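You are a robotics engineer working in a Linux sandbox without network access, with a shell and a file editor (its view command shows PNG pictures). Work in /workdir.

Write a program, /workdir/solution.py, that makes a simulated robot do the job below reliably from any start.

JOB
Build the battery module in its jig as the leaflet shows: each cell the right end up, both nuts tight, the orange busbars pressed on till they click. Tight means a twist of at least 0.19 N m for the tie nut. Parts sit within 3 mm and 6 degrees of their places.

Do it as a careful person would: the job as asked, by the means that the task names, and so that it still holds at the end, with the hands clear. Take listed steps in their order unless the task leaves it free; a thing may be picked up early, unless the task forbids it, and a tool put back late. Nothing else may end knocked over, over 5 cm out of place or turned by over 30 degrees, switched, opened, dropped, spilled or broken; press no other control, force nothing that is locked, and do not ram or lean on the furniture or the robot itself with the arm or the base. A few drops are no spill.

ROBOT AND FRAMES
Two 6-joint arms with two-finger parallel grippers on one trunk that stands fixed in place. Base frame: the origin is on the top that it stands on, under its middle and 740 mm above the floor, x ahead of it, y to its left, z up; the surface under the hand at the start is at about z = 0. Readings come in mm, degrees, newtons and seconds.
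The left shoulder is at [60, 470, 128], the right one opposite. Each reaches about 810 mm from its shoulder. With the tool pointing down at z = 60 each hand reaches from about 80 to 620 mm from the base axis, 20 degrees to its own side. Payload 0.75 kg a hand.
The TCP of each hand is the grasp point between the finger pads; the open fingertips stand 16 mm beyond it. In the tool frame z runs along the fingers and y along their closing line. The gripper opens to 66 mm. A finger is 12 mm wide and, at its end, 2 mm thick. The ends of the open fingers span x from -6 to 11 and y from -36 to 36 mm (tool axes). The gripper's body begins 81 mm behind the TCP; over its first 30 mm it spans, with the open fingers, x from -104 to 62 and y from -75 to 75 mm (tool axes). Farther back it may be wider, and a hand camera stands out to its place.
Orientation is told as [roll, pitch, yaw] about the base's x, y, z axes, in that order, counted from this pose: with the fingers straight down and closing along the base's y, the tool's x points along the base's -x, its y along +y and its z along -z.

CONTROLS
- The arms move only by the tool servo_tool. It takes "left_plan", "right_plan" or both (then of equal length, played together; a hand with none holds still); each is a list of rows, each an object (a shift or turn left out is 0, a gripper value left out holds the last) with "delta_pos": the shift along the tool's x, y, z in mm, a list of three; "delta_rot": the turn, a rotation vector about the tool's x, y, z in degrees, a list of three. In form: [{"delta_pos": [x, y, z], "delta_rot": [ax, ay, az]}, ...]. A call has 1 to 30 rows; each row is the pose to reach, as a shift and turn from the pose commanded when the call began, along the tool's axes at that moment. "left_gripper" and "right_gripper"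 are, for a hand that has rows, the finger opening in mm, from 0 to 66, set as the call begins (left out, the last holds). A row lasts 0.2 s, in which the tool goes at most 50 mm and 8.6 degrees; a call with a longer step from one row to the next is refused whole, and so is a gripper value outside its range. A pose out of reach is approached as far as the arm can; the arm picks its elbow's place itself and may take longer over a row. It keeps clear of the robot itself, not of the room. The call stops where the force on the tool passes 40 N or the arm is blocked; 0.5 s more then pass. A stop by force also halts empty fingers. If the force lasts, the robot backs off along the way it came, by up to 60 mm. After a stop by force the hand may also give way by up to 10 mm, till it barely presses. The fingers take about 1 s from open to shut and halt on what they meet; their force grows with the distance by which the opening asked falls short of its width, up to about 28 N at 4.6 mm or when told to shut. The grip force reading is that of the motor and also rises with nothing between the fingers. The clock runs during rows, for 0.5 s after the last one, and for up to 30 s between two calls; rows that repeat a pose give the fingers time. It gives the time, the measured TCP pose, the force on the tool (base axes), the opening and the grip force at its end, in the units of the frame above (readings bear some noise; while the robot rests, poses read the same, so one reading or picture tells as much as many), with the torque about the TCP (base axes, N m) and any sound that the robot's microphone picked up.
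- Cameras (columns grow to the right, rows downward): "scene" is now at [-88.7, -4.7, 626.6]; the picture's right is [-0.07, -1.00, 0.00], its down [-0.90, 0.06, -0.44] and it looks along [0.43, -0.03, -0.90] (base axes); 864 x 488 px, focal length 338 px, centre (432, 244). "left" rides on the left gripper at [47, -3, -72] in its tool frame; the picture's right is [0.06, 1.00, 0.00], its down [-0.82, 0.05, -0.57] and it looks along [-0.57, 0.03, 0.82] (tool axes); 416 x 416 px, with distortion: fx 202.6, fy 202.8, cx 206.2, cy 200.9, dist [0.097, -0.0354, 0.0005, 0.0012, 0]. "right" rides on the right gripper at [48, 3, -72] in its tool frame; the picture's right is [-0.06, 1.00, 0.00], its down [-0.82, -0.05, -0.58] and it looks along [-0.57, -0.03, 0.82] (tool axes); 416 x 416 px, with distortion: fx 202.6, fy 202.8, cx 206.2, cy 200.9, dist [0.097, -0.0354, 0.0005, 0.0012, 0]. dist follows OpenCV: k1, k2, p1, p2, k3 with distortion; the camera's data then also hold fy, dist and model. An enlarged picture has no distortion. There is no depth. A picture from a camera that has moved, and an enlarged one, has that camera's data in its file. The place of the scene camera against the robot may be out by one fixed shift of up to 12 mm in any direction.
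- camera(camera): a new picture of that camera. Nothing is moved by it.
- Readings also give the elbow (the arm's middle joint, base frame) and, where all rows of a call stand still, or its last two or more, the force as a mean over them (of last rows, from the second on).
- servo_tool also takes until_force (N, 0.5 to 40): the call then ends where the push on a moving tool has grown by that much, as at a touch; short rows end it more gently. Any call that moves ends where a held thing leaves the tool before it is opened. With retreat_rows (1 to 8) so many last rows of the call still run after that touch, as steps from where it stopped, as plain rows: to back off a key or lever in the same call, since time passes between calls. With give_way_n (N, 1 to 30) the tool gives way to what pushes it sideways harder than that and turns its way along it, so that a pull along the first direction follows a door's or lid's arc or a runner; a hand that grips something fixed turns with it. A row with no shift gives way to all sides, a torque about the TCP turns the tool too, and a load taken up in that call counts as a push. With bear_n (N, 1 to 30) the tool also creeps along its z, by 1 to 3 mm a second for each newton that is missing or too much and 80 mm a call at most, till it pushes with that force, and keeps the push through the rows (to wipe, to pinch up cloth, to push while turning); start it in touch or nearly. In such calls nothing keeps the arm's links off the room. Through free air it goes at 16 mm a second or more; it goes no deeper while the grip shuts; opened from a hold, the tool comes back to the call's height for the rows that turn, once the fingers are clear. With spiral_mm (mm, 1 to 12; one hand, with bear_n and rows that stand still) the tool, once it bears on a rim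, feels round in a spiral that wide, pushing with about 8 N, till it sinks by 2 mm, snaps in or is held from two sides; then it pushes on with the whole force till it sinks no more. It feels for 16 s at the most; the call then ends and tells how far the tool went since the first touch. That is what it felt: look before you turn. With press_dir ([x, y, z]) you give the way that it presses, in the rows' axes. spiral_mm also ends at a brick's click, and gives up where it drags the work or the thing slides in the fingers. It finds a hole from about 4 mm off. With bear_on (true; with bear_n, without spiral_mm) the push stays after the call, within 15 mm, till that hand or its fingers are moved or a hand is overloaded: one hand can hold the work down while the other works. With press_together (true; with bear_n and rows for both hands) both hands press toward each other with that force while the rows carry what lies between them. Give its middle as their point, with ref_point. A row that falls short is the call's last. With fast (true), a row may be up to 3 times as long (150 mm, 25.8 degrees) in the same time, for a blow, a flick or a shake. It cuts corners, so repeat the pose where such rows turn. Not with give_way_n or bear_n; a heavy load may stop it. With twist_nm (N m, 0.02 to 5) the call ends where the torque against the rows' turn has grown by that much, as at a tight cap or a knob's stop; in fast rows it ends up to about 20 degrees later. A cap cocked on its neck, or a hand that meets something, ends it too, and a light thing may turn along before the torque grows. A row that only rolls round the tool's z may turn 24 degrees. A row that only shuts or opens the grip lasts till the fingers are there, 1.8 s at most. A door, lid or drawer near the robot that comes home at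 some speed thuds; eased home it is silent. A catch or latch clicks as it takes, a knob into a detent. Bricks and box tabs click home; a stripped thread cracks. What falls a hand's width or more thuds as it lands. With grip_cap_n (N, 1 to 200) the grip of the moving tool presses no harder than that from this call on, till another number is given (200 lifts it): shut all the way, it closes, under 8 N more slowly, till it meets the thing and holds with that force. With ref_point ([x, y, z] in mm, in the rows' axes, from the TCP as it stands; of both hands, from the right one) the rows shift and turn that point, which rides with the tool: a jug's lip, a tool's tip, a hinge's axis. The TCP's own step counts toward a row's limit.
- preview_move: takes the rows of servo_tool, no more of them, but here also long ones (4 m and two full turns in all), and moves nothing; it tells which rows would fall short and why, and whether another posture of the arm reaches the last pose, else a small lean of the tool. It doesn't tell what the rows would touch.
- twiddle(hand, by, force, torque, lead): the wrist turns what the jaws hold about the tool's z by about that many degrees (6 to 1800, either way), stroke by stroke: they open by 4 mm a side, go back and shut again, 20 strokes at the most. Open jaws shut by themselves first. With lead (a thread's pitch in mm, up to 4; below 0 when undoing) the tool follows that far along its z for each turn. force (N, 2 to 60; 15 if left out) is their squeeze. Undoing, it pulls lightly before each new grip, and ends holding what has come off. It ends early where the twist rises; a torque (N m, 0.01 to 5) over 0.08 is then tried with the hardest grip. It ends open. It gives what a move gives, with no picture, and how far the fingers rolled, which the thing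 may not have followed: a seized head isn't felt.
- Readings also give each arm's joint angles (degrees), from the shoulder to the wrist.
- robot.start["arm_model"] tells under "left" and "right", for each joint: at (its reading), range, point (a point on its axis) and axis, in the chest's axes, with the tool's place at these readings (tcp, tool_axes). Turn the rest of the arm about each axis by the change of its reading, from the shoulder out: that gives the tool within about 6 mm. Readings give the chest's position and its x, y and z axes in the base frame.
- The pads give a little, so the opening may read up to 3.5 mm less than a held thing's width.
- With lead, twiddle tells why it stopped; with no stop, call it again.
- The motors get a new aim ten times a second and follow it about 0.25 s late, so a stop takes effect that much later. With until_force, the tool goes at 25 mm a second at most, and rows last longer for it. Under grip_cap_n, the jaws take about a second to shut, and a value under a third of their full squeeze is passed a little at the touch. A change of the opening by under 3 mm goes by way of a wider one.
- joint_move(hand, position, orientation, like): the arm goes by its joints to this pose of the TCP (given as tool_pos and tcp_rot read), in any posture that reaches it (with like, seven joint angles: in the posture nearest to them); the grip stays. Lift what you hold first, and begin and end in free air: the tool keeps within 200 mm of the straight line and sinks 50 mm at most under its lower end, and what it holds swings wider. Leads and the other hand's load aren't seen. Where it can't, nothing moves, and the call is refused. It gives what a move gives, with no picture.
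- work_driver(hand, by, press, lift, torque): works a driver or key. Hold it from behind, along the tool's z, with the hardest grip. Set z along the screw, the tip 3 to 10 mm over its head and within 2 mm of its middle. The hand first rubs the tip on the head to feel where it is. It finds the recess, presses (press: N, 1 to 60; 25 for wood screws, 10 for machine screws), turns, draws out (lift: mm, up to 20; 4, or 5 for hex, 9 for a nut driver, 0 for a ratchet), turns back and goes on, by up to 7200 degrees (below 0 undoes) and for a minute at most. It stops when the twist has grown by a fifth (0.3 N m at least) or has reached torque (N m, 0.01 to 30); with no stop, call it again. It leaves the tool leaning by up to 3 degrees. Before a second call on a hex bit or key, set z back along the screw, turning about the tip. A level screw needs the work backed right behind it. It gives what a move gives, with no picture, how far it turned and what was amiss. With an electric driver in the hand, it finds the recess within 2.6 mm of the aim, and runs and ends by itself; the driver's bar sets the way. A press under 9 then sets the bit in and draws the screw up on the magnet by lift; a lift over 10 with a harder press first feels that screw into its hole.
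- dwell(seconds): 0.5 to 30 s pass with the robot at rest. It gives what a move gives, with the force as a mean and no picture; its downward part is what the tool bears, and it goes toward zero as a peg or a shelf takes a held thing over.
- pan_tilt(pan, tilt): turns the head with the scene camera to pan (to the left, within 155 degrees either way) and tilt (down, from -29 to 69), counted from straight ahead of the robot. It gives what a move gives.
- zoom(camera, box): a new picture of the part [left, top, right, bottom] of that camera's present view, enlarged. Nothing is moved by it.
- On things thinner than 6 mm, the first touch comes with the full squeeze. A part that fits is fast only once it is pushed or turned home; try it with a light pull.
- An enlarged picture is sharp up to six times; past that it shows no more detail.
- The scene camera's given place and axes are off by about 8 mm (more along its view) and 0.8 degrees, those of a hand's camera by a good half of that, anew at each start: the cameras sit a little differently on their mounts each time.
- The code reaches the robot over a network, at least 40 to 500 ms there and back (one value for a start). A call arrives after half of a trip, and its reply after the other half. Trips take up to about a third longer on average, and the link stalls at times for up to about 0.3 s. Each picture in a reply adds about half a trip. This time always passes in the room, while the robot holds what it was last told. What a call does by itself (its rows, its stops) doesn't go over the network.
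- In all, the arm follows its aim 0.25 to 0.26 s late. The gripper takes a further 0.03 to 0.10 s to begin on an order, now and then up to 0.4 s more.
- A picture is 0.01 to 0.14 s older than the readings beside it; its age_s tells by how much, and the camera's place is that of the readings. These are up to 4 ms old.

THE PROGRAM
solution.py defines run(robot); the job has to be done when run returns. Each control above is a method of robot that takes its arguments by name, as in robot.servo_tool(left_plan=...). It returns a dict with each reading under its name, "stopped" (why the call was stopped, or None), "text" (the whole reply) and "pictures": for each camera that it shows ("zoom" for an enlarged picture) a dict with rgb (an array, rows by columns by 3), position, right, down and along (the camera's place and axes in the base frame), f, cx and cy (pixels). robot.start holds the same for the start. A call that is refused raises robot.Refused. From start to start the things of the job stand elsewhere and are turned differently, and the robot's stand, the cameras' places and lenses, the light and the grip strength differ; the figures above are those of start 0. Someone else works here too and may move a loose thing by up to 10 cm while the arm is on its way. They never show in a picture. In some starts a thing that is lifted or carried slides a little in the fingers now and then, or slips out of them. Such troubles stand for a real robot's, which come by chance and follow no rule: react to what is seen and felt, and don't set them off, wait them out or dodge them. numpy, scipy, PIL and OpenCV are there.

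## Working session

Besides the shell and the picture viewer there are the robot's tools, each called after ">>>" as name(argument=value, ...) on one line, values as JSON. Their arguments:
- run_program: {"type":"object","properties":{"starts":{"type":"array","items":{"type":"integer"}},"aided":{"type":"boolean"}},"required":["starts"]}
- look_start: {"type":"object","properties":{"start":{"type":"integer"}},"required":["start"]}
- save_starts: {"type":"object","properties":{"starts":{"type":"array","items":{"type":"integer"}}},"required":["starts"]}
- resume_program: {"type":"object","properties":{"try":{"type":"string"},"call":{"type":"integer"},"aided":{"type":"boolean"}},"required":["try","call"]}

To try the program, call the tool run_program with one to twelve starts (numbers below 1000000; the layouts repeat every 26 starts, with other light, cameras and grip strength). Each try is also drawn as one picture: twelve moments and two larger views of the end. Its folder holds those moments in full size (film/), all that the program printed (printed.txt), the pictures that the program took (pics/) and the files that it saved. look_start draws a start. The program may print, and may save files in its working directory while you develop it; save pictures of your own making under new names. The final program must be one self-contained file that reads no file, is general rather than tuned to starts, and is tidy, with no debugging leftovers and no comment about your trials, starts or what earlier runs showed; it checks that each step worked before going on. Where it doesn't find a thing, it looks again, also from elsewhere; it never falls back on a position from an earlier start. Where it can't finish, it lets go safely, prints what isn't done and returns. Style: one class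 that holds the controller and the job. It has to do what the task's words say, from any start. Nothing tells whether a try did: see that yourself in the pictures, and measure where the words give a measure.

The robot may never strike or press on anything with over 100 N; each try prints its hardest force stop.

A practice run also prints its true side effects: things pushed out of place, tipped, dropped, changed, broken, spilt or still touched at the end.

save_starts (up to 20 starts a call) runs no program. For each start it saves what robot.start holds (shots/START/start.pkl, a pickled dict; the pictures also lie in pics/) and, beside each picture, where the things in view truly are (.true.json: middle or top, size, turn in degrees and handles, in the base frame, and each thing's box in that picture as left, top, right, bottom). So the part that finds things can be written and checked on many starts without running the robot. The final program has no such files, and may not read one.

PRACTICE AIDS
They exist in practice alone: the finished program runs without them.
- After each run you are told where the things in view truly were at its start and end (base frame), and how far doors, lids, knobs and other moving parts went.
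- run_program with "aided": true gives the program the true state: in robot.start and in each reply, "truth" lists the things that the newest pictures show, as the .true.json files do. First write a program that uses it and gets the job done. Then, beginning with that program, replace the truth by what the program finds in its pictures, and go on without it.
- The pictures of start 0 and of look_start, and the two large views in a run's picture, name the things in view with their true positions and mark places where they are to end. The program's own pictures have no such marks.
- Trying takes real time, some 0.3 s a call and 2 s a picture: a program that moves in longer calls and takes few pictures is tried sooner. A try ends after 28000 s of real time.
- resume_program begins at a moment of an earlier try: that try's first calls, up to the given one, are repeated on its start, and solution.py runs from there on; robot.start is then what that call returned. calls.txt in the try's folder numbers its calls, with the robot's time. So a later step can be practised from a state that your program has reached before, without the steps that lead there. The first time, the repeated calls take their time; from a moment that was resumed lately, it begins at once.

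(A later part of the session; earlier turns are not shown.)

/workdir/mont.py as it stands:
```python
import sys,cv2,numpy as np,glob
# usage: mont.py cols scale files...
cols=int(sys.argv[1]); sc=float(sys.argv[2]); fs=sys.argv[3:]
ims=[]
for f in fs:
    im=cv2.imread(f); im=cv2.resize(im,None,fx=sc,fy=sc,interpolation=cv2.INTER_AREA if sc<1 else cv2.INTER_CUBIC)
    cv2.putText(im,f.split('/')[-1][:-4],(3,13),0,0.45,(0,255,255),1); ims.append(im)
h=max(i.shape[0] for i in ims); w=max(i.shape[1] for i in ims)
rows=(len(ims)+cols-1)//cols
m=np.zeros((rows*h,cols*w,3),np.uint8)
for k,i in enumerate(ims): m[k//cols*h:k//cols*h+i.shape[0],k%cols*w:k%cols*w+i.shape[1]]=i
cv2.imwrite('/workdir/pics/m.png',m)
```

>>> run_program(starts=[364,365,366,367,368,369,370,371,372,373,374,389])

```text
start 364: the program ran to its end; ended at 1439 s after 781 calls; force stops 0; side effects: none; picture: runs/069_start364/film.png
truly, at the start (base frame, mm): lower cell holder middle [97.0, -242.0, 47.0], turned -122.0 degrees; cooling plate middle [425.0, 291.0, 21.0], turned 95.0 degrees; upper cell holder middle [307.0, -385.0, 7.0], turned -107.0 degrees; module cell middle [252.0, 269.0, 39.0], turned -98.0 degrees; module cell middle [212.0, 319.0, 39.0], turned -51.0 degrees; module cell middle [200.0, 231.0, 39.0], turned -4.0 degrees; module cell middle [303.0, 306.0, 39.0], turned 43.0 degrees; module cell middle [285.0, 176.0, 39.0], turned 90.0 degrees; module cell middle [194.0, 188.0, 39.0], turned 137.0 degrees; module cell middle [240.0, 182.0, 39.0], turned -176.0 degrees; module cell middle [206.0, 275.0, 39.0], turned -129.0 degrees; module cell middle [246.0, 225.0, 39.0], turned -82.0 degrees; module cell middle [297.0, 263.0, 39.0], turned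 -35.0 degrees; module cell middle [257.0, 312.0, 39.0], turned 12.0 degrees; module cell middle [291.0, 219.0, 39.0], turned 59.0 degrees; insulated busbar middle [389.0, 51.0, 17.0], turned -81.0 degrees
truly, at the end (base frame, mm): lower cell holder middle [272.0, -40.0, 57.0], turned -90.0 degrees; cooling plate middle [272.0, -40.0, 53.0], turned 90.0 degrees; upper cell holder middle [272.0, -40.0, 82.0], turned -90.0 degrees; module cell middle [255.0, 25.0, 49.0], turned 13.0 degrees; module cell middle [291.0, 25.0, 49.0], turned 120.0 degrees; module cell middle [254.0, -53.0, 49.0], turned 167.0 degrees; module cell middle [291.0, -1.0, 49.0], turned -126.0 degrees; module cell middle [254.0, -79.0, 49.0], turned 0.0 degrees; module cell middle [290.0, -79.0, 49.0], turned 28.0 degrees; module cell middle [254.0, -105.0, 49.0], turned 94.0 degrees; module cell middle [290.0, -53.0, 49.0], turned -17.0 degrees; module cell middle [254.0, -27.0, 49.0], turned -34.0 degrees; module cell middle [290.0, -27.0, 49.0], turned -7.0 degrees; module cell middle [254.0, -1.0, 49.0], turned 162.0 degrees; module cell middle [290.0, -106.0, 49.0], turned 88.0 degrees; insulated busbar middle [272.0, 12.0, 97.0], turned -90.0 degrees
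The module is built.

start 365: the program ran to its end; ended at 1185 s after 767 calls; force stops 0; side effects: none; picture: runs/069_start365/film.png
truly, at the start (base frame, mm): lower cell holder middle [86.0, -235.0, 47.0], turned -106.0 degrees; cooling plate middle [115.0, 138.0, 21.0], turned -82.0 degrees; upper cell holder middle [308.0, -268.0, 7.0], turned 109.0 degrees; module cell middle [397.0, 362.0, 39.0], turned -77.0 degrees; module cell middle [342.0, 395.0, 39.0], turned -30.0 degrees; module cell middle [362.0, 309.0, 39.0], turned 17.0 degrees; module cell middle [431.0, 415.0, 39.0], turned 64.0 degrees; module cell middle [461.0, 287.0, 39.0], turned 111.0 degrees; module cell middle [371.0, 266.0, 39.0], turned 158.0 degrees; module cell middle [416.0, 276.0, 39.0], turned -155.0 degrees; module cell middle [352.0, 352.0, 39.0], turned -108.0 degrees; module cell middle [406.0, 319.0, 39.0], turned -61.0 degrees; module cell middle [441.0, 372.0, 39.0], turned -14.0 degrees; module cell middle [387.0, 405.0, 39.0], turned 33.0 degrees; module cell middle [451.0, 329.0, 39.0], turned 80.0 degrees; insulated busbar middle [408.0, 143.0, 17.0], turned -91.0 degrees
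truly, at the end (base frame, mm): lower cell holder middle [272.0, 60.0, 57.0], turned -90.0 degrees; cooling plate middle [271.0, 59.0, 53.0], turned -90.0 degrees; upper cell holder middle [272.0, 60.0, 82.0], turned 90.0 degrees; module cell middle [290.0, 73.0, 49.0], turned -166.0 degrees; module cell middle [254.0, 124.0, 49.0], turned 143.0 degrees; module cell middle [290.0, -6.0, 49.0], turned -72.0 degrees; module cell middle [290.0, 99.0, 49.0], turned -26.0 degrees; module cell middle [290.0, 20.0, 49.0], turned 21.0 degrees; module cell middle [254.0, 20.0, 49.0], turned 69.0 degrees; module cell middle [254.0, -5.0, 49.0], turned 115.0 degrees; module cell middle [254.0, 47.0, 49.0], turned 102.0 degrees; module cell middle [254.0, 72.0, 49.0], turned -150.0 degrees; module cell middle [290.0, 125.0, 49.0], turned -104.0 degrees; module cell middle [254.0, 98.0, 49.0], turned -56.0 degrees; module cell middle [290.0, 46.0, 49.0], turned -10.0 degrees; insulated busbar middle [272.0, 112.0, 97.0], turned -90.0 degrees
The module is built.

start 366: the program ran to its end; ended at 1595 s after 845 calls; force stops 0; side effects: none; picture: runs/069_start366/film.png
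truly, at the start (base frame, mm): lower cell holder middle [61.0, -183.0, 47.0], turned 109.0 degrees; cooling plate middle [346.0, 263.0, 21.0], turned 74.0 degrees; upper cell holder middle [319.0, -435.0, 7.0], turned 4.0 degrees; module cell middle [103.0, 253.0, 39.0], turned -80.0 degrees; module cell middle [49.0, 288.0, 39.0], turned -33.0 degrees; module cell middle [65.0, 201.0, 39.0], turned 14.0 degrees; module cell middle [140.0, 304.0, 39.0], turned 61.0 degrees; module cell middle [163.0, 174.0, 39.0], turned 108.0 degrees; module cell middle [73.0, 158.0, 39.0], turned 155.0 degrees; module cell middle [118.0, 166.0, 39.0], turned -158.0 degrees; module cell middle [57.0, 245.0, 39.0], turned -111.0 degrees; module cell middle [110.0, 210.0, 39.0], turned -64.0 degrees; module cell middle [148.0, 261.0, 39.0], turned -17.0 degrees; module cell middle [95.0, 296.0, 39.0], turned 30.0 degrees; module cell middle [156.0, 218.0, 39.0], turned 77.0 degrees; insulated busbar middle [400.0, 44.0, 17.0], turned -92.0 degrees
truly, at the end (base frame, mm): lower cell holder middle [222.0, -40.0, 57.0], turned -90.0 degrees; cooling plate middle [222.0, -40.0, 53.0], turned 89.0 degrees; upper cell holder middle [222.0, -41.0, 82.0], turned 90.0 degrees; module cell middle [204.0, 25.0, 49.0], turned 51.0 degrees; module cell middle [204.0, -53.0, 49.0], turned 164.0 degrees; module cell middle [204.0, -1.0, 49.0], turned -64.0 degrees; module cell middle [204.0, -79.0, 49.0], turned 158.0 degrees; module cell middle [204.0, -105.0, 49.0], turned -88.0 degrees; module cell middle [204.0, -27.0, 49.0], turned 84.0 degrees; module cell middle [240.0, -106.0, 49.0], turned 167.0 degrees; insulated busbar middle [222.0, 11.0, 97.0], turned -90.0 degrees; insulated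 busbar middle [222.0, -41.0, 97.0], turned -91.0 degrees; insulated busbar middle [222.0, -93.0, 97.0], turned -91.0 degrees; tie nut middle [221.0, -146.0, 97.0], turned -30.0 degrees; tie nut middle [223.0, 66.0, 97.0], turned 13.0 degrees; graded cell tray middle [106.0, 231.0, 12.0], turned -80.0 degrees
The module is built.

start 367: the program ran to its end; ended at 1462 s after 769 calls; force stops 0; side effects: none; picture: runs/069_start367/film.png
truly, at the start (base frame, mm): lower cell holder middle [171.0, -234.0, 47.0], turned 95.0 degrees; cooling plate middle [308.0, 568.0, 21.0], turned 146.0 degrees; upper cell holder middle [311.0, -359.0, 7.0], turned -89.0 degrees; module cell middle [342.0, 345.0, 39.0], turned -61.0 degrees; module cell middle [280.0, 361.0, 39.0], turned -14.0 degrees; module cell middle [323.0, 284.0, 39.0], turned 33.0 degrees; module cell middle [360.0, 406.0, 39.0], turned 80.0 degrees; module cell middle [425.0, 291.0, 39.0], turned 127.0 degrees; module cell middle [344.0, 246.0, 39.0], turned 174.0 degrees; module cell middle [384.0, 268.0, 39.0], turned -139.0 degrees; module cell middle [301.0, 323.0, 39.0], turned -92.0 degrees; module cell middle [363.0, 307.0, 39.0], turned -45.0 degrees; module cell middle [382.0, 368.0, 39.0], turned 2.0 degrees; module cell middle [320.0, 384.0, 39.0], turned 49.0 degrees; module cell middle [403.0, 329.0, 39.0], turned 96.0 degrees; insulated busbar middle [399.0, 112.0, 17.0], turned -83.0 degrees
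truly, at the end (base frame, mm): lower cell holder middle [272.0, 60.0, 57.0], turned -90.0 degrees; cooling plate middle [272.0, 59.0, 53.0], turned -90.0 degrees; upper cell holder middle [273.0, 59.0, 82.0], turned -90.0 degrees; module cell middle [290.0, 72.0, 49.0], turned 148.0 degrees; module cell middle [254.0, 124.0, 49.0], turned 77.0 degrees; module cell middle [254.0, -6.0, 49.0], turned -78.0 degrees; module cell middle [290.0, 98.0, 49.0], turned -90.0 degrees; module cell middle [255.0, 73.0, 49.0], turned 38.0 degrees; module cell middle [254.0, 20.0, 49.0], turned 83.0 degrees; module cell middle [290.0, -6.0, 49.0], turned 131.0 degrees; module cell middle [254.0, 46.0, 49.0], turned 56.0 degrees; module cell middle [290.0, 20.0, 49.0], turned -134.0 degrees; module cell middle [290.0, 124.0, 49.0], turned -87.0 degrees; module cell middle [254.0, 98.0, 49.0], turned 138.0 degrees; module cell middle [290.0, 46.0, 49.0], turned 8.0 degrees; insulated busbar middle [273.0, 111.0, 97.0], turned -90.0 degrees
The module is built.

start 368: the program ran to its end; ended at 1343 s after 787 calls; force stops 0; side effects: none; picture: runs/069_start368/film.png
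truly, at the start (base frame, mm): lower cell holder middle [129.0, -291.0, 47.0], turned -174.0 degrees; cooling plate middle [492.0, 367.0, 21.0], turned -162.0 degrees; upper cell holder middle [314.0, -363.0, 7.0], turned -92.0 degrees; module cell middle [179.0, 228.0, 39.0], turned -119.0 degrees; module cell middle [160.0, 289.0, 39.0], turned -72.0 degrees; module cell middle [118.0, 212.0, 39.0], turned -25.0 degrees; module cell middle [241.0, 244.0, 39.0], turned 22.0 degrees; module cell middle [177.0, 129.0, 39.0], turned 69.0 degrees; module cell middle [96.0, 174.0, 39.0], turned 116.0 degrees; module cell middle [137.0, 151.0, 39.0], turned 163.0 degrees; module cell middle [139.0, 251.0, 39.0], turned -150.0 degrees; module cell middle [158.0, 190.0, 39.0], turned -103.0 degrees; module cell middle [219.0, 206.0, 39.0], turned -56.0 degrees; module cell middle [200.0, 267.0, 39.0], turned -9.0 degrees; module cell middle [198.0, 167.0, 39.0], turned 38.0 degrees; insulated busbar middle [374.0, 144.0, 17.0], turned -77.0 degrees
truly, at the end (base frame, mm): lower cell holder middle [272.0, -40.0, 57.0], turned -90.0 degrees; cooling plate middle [271.0, -40.0, 53.0], turned 90.0 degrees; upper cell holder middle [272.0, -40.0, 82.0], turned -90.0 degrees; module cell middle [254.0, -53.0, 49.0], turned 168.0 degrees; module cell middle [289.0, -53.0, 49.0], turned -127.0 degrees; module cell middle [254.0, -80.0, 49.0], turned 99.0 degrees; module cell middle [254.0, 25.0, 49.0], turned 8.0 degrees; module cell middle [254.0, -28.0, 49.0], turned 124.0 degrees; module cell middle [253.0, -1.0, 49.0], turned 161.0 degrees; module cell middle [253.0, -106.0, 49.0], turned -52.0 degrees; insulated busbar middle [272.0, -92.0, 97.0], turned -90.0 degrees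; insulated busbar middle [272.0, -40.0, 97.0], turned -90.0 degrees; insulated busbar middle [272.0, 12.0, 97.0], turned -90.0 degrees; tie nut middle [271.0, -146.0, 97.0], turned -28.0 degrees; tie nut middle [272.0, 66.0, 97.0], turned 74.0 degrees; graded cell tray middle [169.0, 209.0, 12.0], turned -119.0 degrees
The module is built.

start 369: the program ran to its end; ended at 1513 s after 832 calls; force stops 0; side effects: none; picture: runs/069_start369/film.png
truly, at the start (base frame, mm): lower cell holder middle [131.0, -293.0, 47.0], turned 142.0 degrees; cooling plate middle [524.0, 340.0, 21.0], turned 129.0 degrees; upper cell holder middle [326.0, -263.0, 7.0], turned -80.0 degrees; module cell middle [270.0, 346.0, 39.0], turned -92.0 degrees; module cell middle [225.0, 391.0, 39.0], turned -45.0 degrees; module cell middle [222.0, 303.0, 39.0], turned 2.0 degrees; module cell middle [317.0, 388.0, 39.0], turned 49.0 degrees; module cell middle [313.0, 256.0, 39.0], turned 96.0 degrees; module cell middle [221.0, 259.0, 39.0], turned 143.0 degrees; module cell middle [267.0, 258.0, 39.0], turned -170.0 degrees; module cell middle [224.0, 347.0, 39.0], turned -123.0 degrees; module cell middle [268.0, 302.0, 39.0], turned -76.0 degrees; module cell middle [316.0, 344.0, 39.0], turned -29.0 degrees; module cell middle [271.0, 390.0, 39.0], turned 18.0 degrees; module cell middle [314.0, 300.0, 39.0], turned 65.0 degrees; insulated busbar middle [389.0, 131.0, 17.0], turned -84.0 degrees
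truly, at the end (base frame, mm): lower cell holder middle [272.0, 60.0, 57.0], turned -90.0 degrees; cooling plate middle [272.0, 60.0, 53.0], turned 90.0 degrees; upper cell holder middle [272.0, 59.0, 82.0], turned -91.0 degrees; module cell middle [290.0, 72.0, 49.0], turned 56.0 degrees; module cell middle [254.0, 46.0, 49.0], turned 112.0 degrees; module cell middle [290.0, 98.0, 49.0], turned 138.0 degrees; module cell middle [290.0, 20.0, 49.0], turned 6.0 degrees; module cell middle [254.0, 20.0, 49.0], turned -48.0 degrees; module cell middle [254.0, -6.0, 49.0], turned -101.0 degrees; module cell middle [254.0, 72.0, 49.0], turned 31.0 degrees; module cell middle [255.0, 124.0, 49.0], turned 120.0 degrees; module cell middle [254.0, 99.0, 49.0], turned 106.0 degrees; module cell middle [290.0, -6.0, 49.0], turned 97.0 degrees; insulated busbar middle [273.0, 111.0, 97.0], turned -90.0 degrees; insulated busbar middle [272.0, 59.0, 97.0], turned -90.0 degrees; insulated busbar middle [272.0, 7.0, 97.0], turned -91.0 degrees
Trouble with a tie nut: it is not where it was seen.
The module is built.

start 370: the program ran to its end; ended at 1224 s after 770 calls; force stops 0; side effects: none; picture: runs/069_start370/film.png
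truly, at the start (base frame, mm): lower cell holder middle [89.0, -309.0, 47.0], turned 150.0 degrees; cooling plate middle [146.0, 197.0, 21.0], turned 67.0 degrees; upper cell holder middle [352.0, -341.0, 7.0], turned -97.0 degrees; module cell middle [331.0, 261.0, 39.0], turned -75.0 degrees; module cell middle [275.0, 292.0, 39.0], turned -28.0 degrees; module cell middle [297.0, 207.0, 39.0], turned 19.0 degrees; module cell middle [364.0, 315.0, 39.0], turned 66.0 degrees; module cell middle [397.0, 188.0, 39.0], turned 113.0 degrees; module cell middle [308.0, 164.0, 39.0], turned 160.0 degrees; module cell middle [353.0, 176.0, 39.0], turned -153.0 degrees; module cell middle [286.0, 250.0, 39.0], turned -106.0 degrees; module cell middle [342.0, 219.0, 39.0], turned -59.0 degrees; module cell middle [375.0, 273.0, 39.0], turned -12.0 degrees; module cell middle [319.0, 304.0, 39.0], turned 35.0 degrees; module cell middle [386.0, 230.0, 39.0], turned 82.0 degrees; insulated busbar middle [410.0, 40.0, 17.0], turned -96.0 degrees
truly, at the end (base frame, mm): lower cell holder middle [272.0, -40.0, 57.0], turned -90.0 degrees; cooling plate middle [272.0, -40.0, 53.0], turned -90.0 degrees; upper cell holder middle [272.0, -40.0, 82.0], turned -90.0 degrees; module cell middle [290.0, -27.0, 49.0], turned -164.0 degrees; module cell middle [254.0, 25.0, 49.0], turned 82.0 degrees; module cell middle [289.0, -105.0, 49.0], turned 28.0 degrees; module cell middle [290.0, -1.0, 49.0], turned -26.0 degrees; module cell middle [290.0, -79.0, 49.0], turned 23.0 degrees; module cell middle [254.0, -79.0, 49.0], turned 70.0 degrees; module cell middle [253.0, -105.0, 49.0], turned 118.0 degrees; module cell middle [254.0, -53.0, 49.0], turned 125.0 degrees; module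 cell middle [254.0, -27.0, 49.0], turned -149.0 degrees; module cell middle [290.0, 25.0, 49.0], turned -101.0 degrees; module cell middle [254.0, -1.0, 49.0], turned -115.0 degrees; module cell middle [290.0, -53.0, 49.0], turned -9.0 degrees; insulated busbar middle [272.0, -92.0, 97.0], turned -90.0 degrees
The module is built.

start 371: the program ran to its end; ended at 1680 s after 846 calls; force stops 0; side effects: none; picture: runs/069_start371/film.png
truly, at the start (base frame, mm): lower cell holder middle [225.0, -368.0, 47.0], turned 114.0 degrees; cooling plate middle [50.0, 236.0, 21.0], turned 92.0 degrees; upper cell holder middle [358.0, -311.0, 7.0], turned -94.0 degrees; module cell middle [331.0, 318.0, 39.0], turned -119.0 degrees; module cell middle [312.0, 379.0, 39.0], turned -72.0 degrees; module cell middle [270.0, 302.0, 39.0], turned -25.0 degrees; module cell middle [393.0, 334.0, 39.0], turned 22.0 degrees; module cell middle [329.0, 219.0, 39.0], turned 69.0 degrees; module cell middle [248.0, 263.0, 39.0], turned 116.0 degrees; module cell middle [288.0, 241.0, 39.0], turned 163.0 degrees; module cell middle [291.0, 340.0, 39.0], turned -150.0 degrees; module cell middle [310.0, 280.0, 39.0], turned -103.0 degrees; module cell middle [371.0, 296.0, 39.0], turned -56.0 degrees; module cell middle [353.0, 356.0, 39.0], turned -9.0 degrees; module cell middle [350.0, 257.0, 39.0], turned 38.0 degrees; insulated busbar middle [435.0, 111.0, 17.0], turned -87.0 degrees
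truly, at the end (base frame, mm): lower cell holder middle [272.0, 10.0, 57.0], turned -90.0 degrees; cooling plate middle [271.0, 11.0, 53.0], turned 90.0 degrees; upper cell holder middle [272.0, 10.0, 82.0], turned -90.0 degrees; module cell middle [254.0, 75.0, 49.0], turned 91.0 degrees; module cell middle [291.0, 75.0, 49.0], turned 58.0 degrees; module cell middle [255.0, -3.0, 49.0], turned 124.0 degrees; module cell middle [254.0, 49.0, 49.0], turned -68.0 degrees; module cell middle [255.0, -29.0, 49.0], turned -20.0 degrees; module cell middle [291.0, -29.0, 49.0], turned -75.0 degrees; module cell middle [254.0, -55.0, 49.0], turned 53.0 degrees; module cell middle [290.0, -3.0, 49.0], turned 0.0 degrees; module cell middle [254.0, 23.0, 49.0], turned 127.0 degrees; module cell middle [290.0, 23.0, 49.0], turned -146.0 degrees; module cell middle [290.0, 49.0, 49.0], turned 21.0 degrees; module cell middle [291.0, -55.0, 49.0], turned -53.0 degrees; insulated busbar middle [272.0, 62.0, 97.0], turned -90.0 degrees
The module is built.

start 372: the program ran to its end; ended at 1425 s after 850 calls; force stops 0; side effects: none; picture: runs/069_start372/film.png
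truly, at the start (base frame, mm): lower cell holder middle [138.0, -308.0, 47.0], turned -155.0 degrees; cooling plate middle [392.0, 297.0, 21.0], turned -114.0 degrees; upper cell holder middle [315.0, -328.0, 7.0], turned -90.0 degrees; module cell middle [243.0, 319.0, 39.0], turned -93.0 degrees; module cell middle [199.0, 366.0, 39.0], turned -46.0 degrees; module cell middle [194.0, 278.0, 39.0], turned 1.0 degrees; module cell middle [291.0, 361.0, 39.0], turned 48.0 degrees; module cell middle [284.0, 229.0, 39.0], turned 95.0 degrees; module cell middle [192.0, 234.0, 39.0], turned 142.0 degrees; module cell middle [238.0, 231.0, 39.0], turned -171.0 degrees; module cell middle [197.0, 322.0, 39.0], turned -124.0 degrees; module cell middle [240.0, 275.0, 39.0], turned -77.0 degrees; module cell middle [289.0, 317.0, 39.0], turned -30.0 degrees; module cell middle [245.0, 363.0, 39.0], turned 17.0 degrees; module cell middle [286.0, 273.0, 39.0], turned 64.0 degrees; insulated busbar middle [409.0, 129.0, 17.0], turned -90.0 degrees
truly, at the end (base frame, mm): lower cell holder middle [272.0, 10.0, 57.0], turned -90.0 degrees; cooling plate middle [271.0, 10.0, 53.0], turned -90.0 degrees; upper cell holder middle [272.0, 9.0, 82.0], turned -90.0 degrees; module cell middle [254.0, 75.0, 49.0], turned 18.0 degrees; module cell middle [253.0, -4.0, 49.0], turned 113.0 degrees; module cell middle [254.0, 48.0, 49.0], turned 138.0 degrees; module cell middle [254.0, -30.0, 49.0], turned 7.0 degrees; module cell middle [254.0, -56.0, 49.0], turned -82.0 degrees; module cell middle [253.0, 22.0, 49.0], turned 33.0 degrees; module cell middle [290.0, 22.0, 49.0], turned 80.0 degrees; module cell middle [290.0, 48.0, 49.0], turned 165.0 degrees; module cell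 middle [290.0, -56.0, 49.0], turned 115.0 degrees; insulated busbar middle [272.0, -43.0, 97.0], turned -90.0 degrees; insulated busbar middle [272.0, 61.0, 97.0], turned -90.0 degrees; insulated busbar middle [272.0, 9.0, 97.0], turned 90.0 degrees; tie nut middle [271.0, -96.0, 97.0], turned 131.0 degrees
The module is built.

start 373: the program ran to its end; ended at 1526 s after 933 calls; force stops 0; side effects: none; picture: runs/069_start373/film.png
truly, at the start (base frame, mm): lower cell holder middle [36.0, -247.0, 47.0], turned -124.0 degrees; cooling plate middle [278.0, 429.0, 21.0], turned -133.0 degrees; upper cell holder middle [231.0, -347.0, 7.0], turned -75.0 degrees; module cell middle [126.0, 212.0, 39.0], turned -64.0 degrees; module cell middle [65.0, 231.0, 39.0], turned -17.0 degrees; module cell middle [104.0, 152.0, 39.0], turned 30.0 degrees; module cell middle [148.0, 272.0, 39.0], turned 77.0 degrees; module cell middle [206.0, 153.0, 39.0], turned 124.0 degrees; module cell middle [124.0, 112.0, 39.0], turned 171.0 degrees; module cell middle [165.0, 133.0, 39.0], turned -142.0 degrees; module cell middle [85.0, 191.0, 39.0], turned -95.0 degrees; module cell middle [146.0, 172.0, 39.0], turned -48.0 degrees; module cell middle [167.0, 232.0, 39.0], turned -1.0 degrees; module cell middle [106.0, 251.0, 39.0], turned 46.0 degrees; module cell middle [187.0, 193.0, 39.0], turned 93.0 degrees; insulated busbar middle [336.0, 70.0, 17.0], turned -78.0 degrees
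truly, at the end (base frame, mm): lower cell holder middle [222.0, -40.0, 57.0], turned -90.0 degrees; cooling plate middle [223.0, -39.0, 53.0], turned -90.0 degrees; upper cell holder middle [223.0, -40.0, 82.0], turned -90.0 degrees; module cell middle [205.0, -79.0, 49.0], turned -138.0 degrees; module cell middle [205.0, -105.0, 49.0], turned -110.0 degrees; module cell middle [205.0, -27.0, 49.0], turned -141.0 degrees; module cell middle [205.0, 25.0, 49.0], turned 130.0 degrees; module cell middle [204.0, -1.0, 49.0], turned -164.0 degrees; module cell middle [205.0, -53.0, 49.0], turned -36.0 degrees; insulated busbar middle [223.0, 12.0, 97.0], turned -90.0 degrees; insulated busbar middle [223.0, -40.0, 97.0], turned -90.0 degrees; insulated busbar middle [223.0, -92.0, 97.0], turned -90.0 degrees; tie nut middle [222.0, -146.0, 97.0], turned -152.0 degrees; tie nut middle [222.0, 66.0, 97.0], turned 55.0 degrees; graded cell tray middle [136.0, 192.0, 12.0], turned -64.0 degrees
Trouble with a tie nut: it has turned too far in the hand.
The module is built.

start 374: the program ran to its end; ended at 1246 s after 818 calls; force stops 0; side effects: none; picture: runs/069_start374/film.png
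truly, at the start (base frame, mm): lower cell holder middle [196.0, -313.0, 47.0], turned 87.0 degrees; cooling plate middle [343.0, 449.0, 21.0], turned 21.0 degrees; upper cell holder middle [301.0, -304.0, 7.0], turned -91.0 degrees; module cell middle [368.0, 288.0, 39.0], turned -71.0 degrees; module cell middle [311.0, 315.0, 39.0], turned -24.0 degrees; module cell middle [339.0, 232.0, 39.0], turned 23.0 degrees; module cell middle [398.0, 344.0, 39.0], turned 70.0 degrees; module cell middle [440.0, 219.0, 39.0], turned 117.0 degrees; module cell middle [353.0, 190.0, 39.0], turned 164.0 degrees; module cell middle [397.0, 205.0, 39.0], turned -149.0 degrees; module cell middle [325.0, 273.0, 39.0], turned -102.0 degrees; module cell middle [383.0, 246.0, 39.0], turned -55.0 degrees; module cell middle [412.0, 303.0, 39.0], turned -8.0 degrees; module cell middle [354.0, 330.0, 39.0], turned 39.0 degrees; module cell middle [426.0, 261.0, 39.0], turned 86.0 degrees; insulated busbar middle [399.0, 90.0, 17.0], turned -90.0 degrees
truly, at the end (base frame, mm): lower cell holder middle [272.0, 10.0, 57.0], turned -90.0 degrees; cooling plate middle [272.0, 11.0, 53.0], turned 90.0 degrees; upper cell holder middle [272.0, 10.0, 82.0], turned -90.0 degrees; module cell middle [290.0, 23.0, 49.0], turned -161.0 degrees; module cell middle [254.0, 75.0, 49.0], turned 48.0 degrees; module cell middle [254.0, -55.0, 49.0], turned -67.0 degrees; module cell middle [290.0, 49.0, 49.0], turned -19.0 degrees; module cell middle [254.0, 23.0, 49.0], turned 27.0 degrees; module cell middle [254.0, -29.0, 49.0], turned 75.0 degrees; module cell middle [291.0, -55.0, 49.0], turned 122.0 degrees; module cell middle [254.0, -3.0, 49.0], turned 167.0 degrees; module cell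 middle [291.0, -29.0, 49.0], turned -145.0 degrees; module cell middle [290.0, 75.0, 49.0], turned -99.0 degrees; module cell middle [254.0, 49.0, 49.0], turned -71.0 degrees; module cell middle [290.0, -3.0, 49.0], turned -3.0 degrees; insulated busbar middle [272.0, 62.0, 97.0], turned -90.0 degrees
The module is built.

start 389: the program ran to its end; ended at 1345 s after 731 calls; force stops 0; side effects: none; picture: runs/069_start389/film.png
truly, at the start (base frame, mm): lower cell holder middle [32.0, -239.0, 47.0], turned 108.0 degrees; cooling plate middle [-18.0, 193.0, 21.0], turned 132.0 degrees; upper cell holder middle [201.0, -329.0, 7.0], turned -98.0 degrees; module cell middle [286.0, 235.0, 39.0], turned -89.0 degrees; module cell middle [239.0, 277.0, 39.0], turned -42.0 degrees; module cell middle [241.0, 189.0, 39.0], turned 5.0 degrees; module cell middle [331.0, 280.0, 39.0], turned 52.0 degrees; module cell middle [334.0, 148.0, 39.0], turned 99.0 degrees; module cell middle [242.0, 145.0, 39.0], turned 146.0 degrees; module cell middle [288.0, 147.0, 39.0], turned -167.0 degrees; module cell middle [240.0, 233.0, 39.0], turned -120.0 degrees; module cell middle [287.0, 191.0, 39.0], turned -73.0 degrees; module cell middle [332.0, 236.0, 39.0], turned -26.0 degrees; module cell middle [285.0, 279.0, 39.0], turned 21.0 degrees; module cell middle [333.0, 192.0, 39.0], turned 68.0 degrees; insulated busbar middle [323.0, 42.0, 17.0], turned -95.0 degrees
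truly, at the end (base frame, mm): lower cell holder middle [172.0, -40.0, 57.0], turned -90.0 degrees; cooling plate middle [172.0, -40.0, 53.0], turned -91.0 degrees; upper cell holder middle [172.0, -41.0, 82.0], turned -90.0 degrees; module cell middle [155.0, 25.0, 49.0], turned 68.0 degrees; module cell middle [190.0, -106.0, 49.0], turned 15.0 degrees; module cell middle [191.0, -2.0, 49.0], turned -38.0 degrees; module cell middle [190.0, -80.0, 49.0], turned 9.0 degrees; module cell middle [154.0, -80.0, 49.0], turned 56.0 degrees; module cell middle [154.0, -106.0, 49.0], turned 102.0 degrees; module cell middle [154.0, -53.0, 49.0], turned 110.0 degrees; module cell middle [154.0, -28.0, 49.0], turned -164.0 degrees; module cell middle [191.0, 24.0, 49.0], turned -116.0 degrees; module cell middle [154.0, -1.0, 49.0], turned 71.0 degrees; module cell middle [190.0, -53.0, 49.0], turned -24.0 degrees; insulated busbar middle [172.0, 11.0, 97.0], turned -90.0 degrees; insulated busbar middle [172.0, -41.0, 97.0], turned -90.0 degrees
The module is built.
```

```bash
cd /workdir && ls runs/069_start364 runs/069_start364/film && python mont.py 3 0.62 runs/069_start*/film/11_* && echo ok
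```

```text
runs/069_start364:
calls.txt
film
film.png
pics
printed.txt
solution.py

runs/069_start364/film:
00_0s.png
01_47s.png
02_102s.png
03_148s.png
04_233s.png
05_326s.png
06_507s.png
07_697s.png
08_865s.png
09_1014s.png
10_1249s.png
11_1439s.png
ok
```

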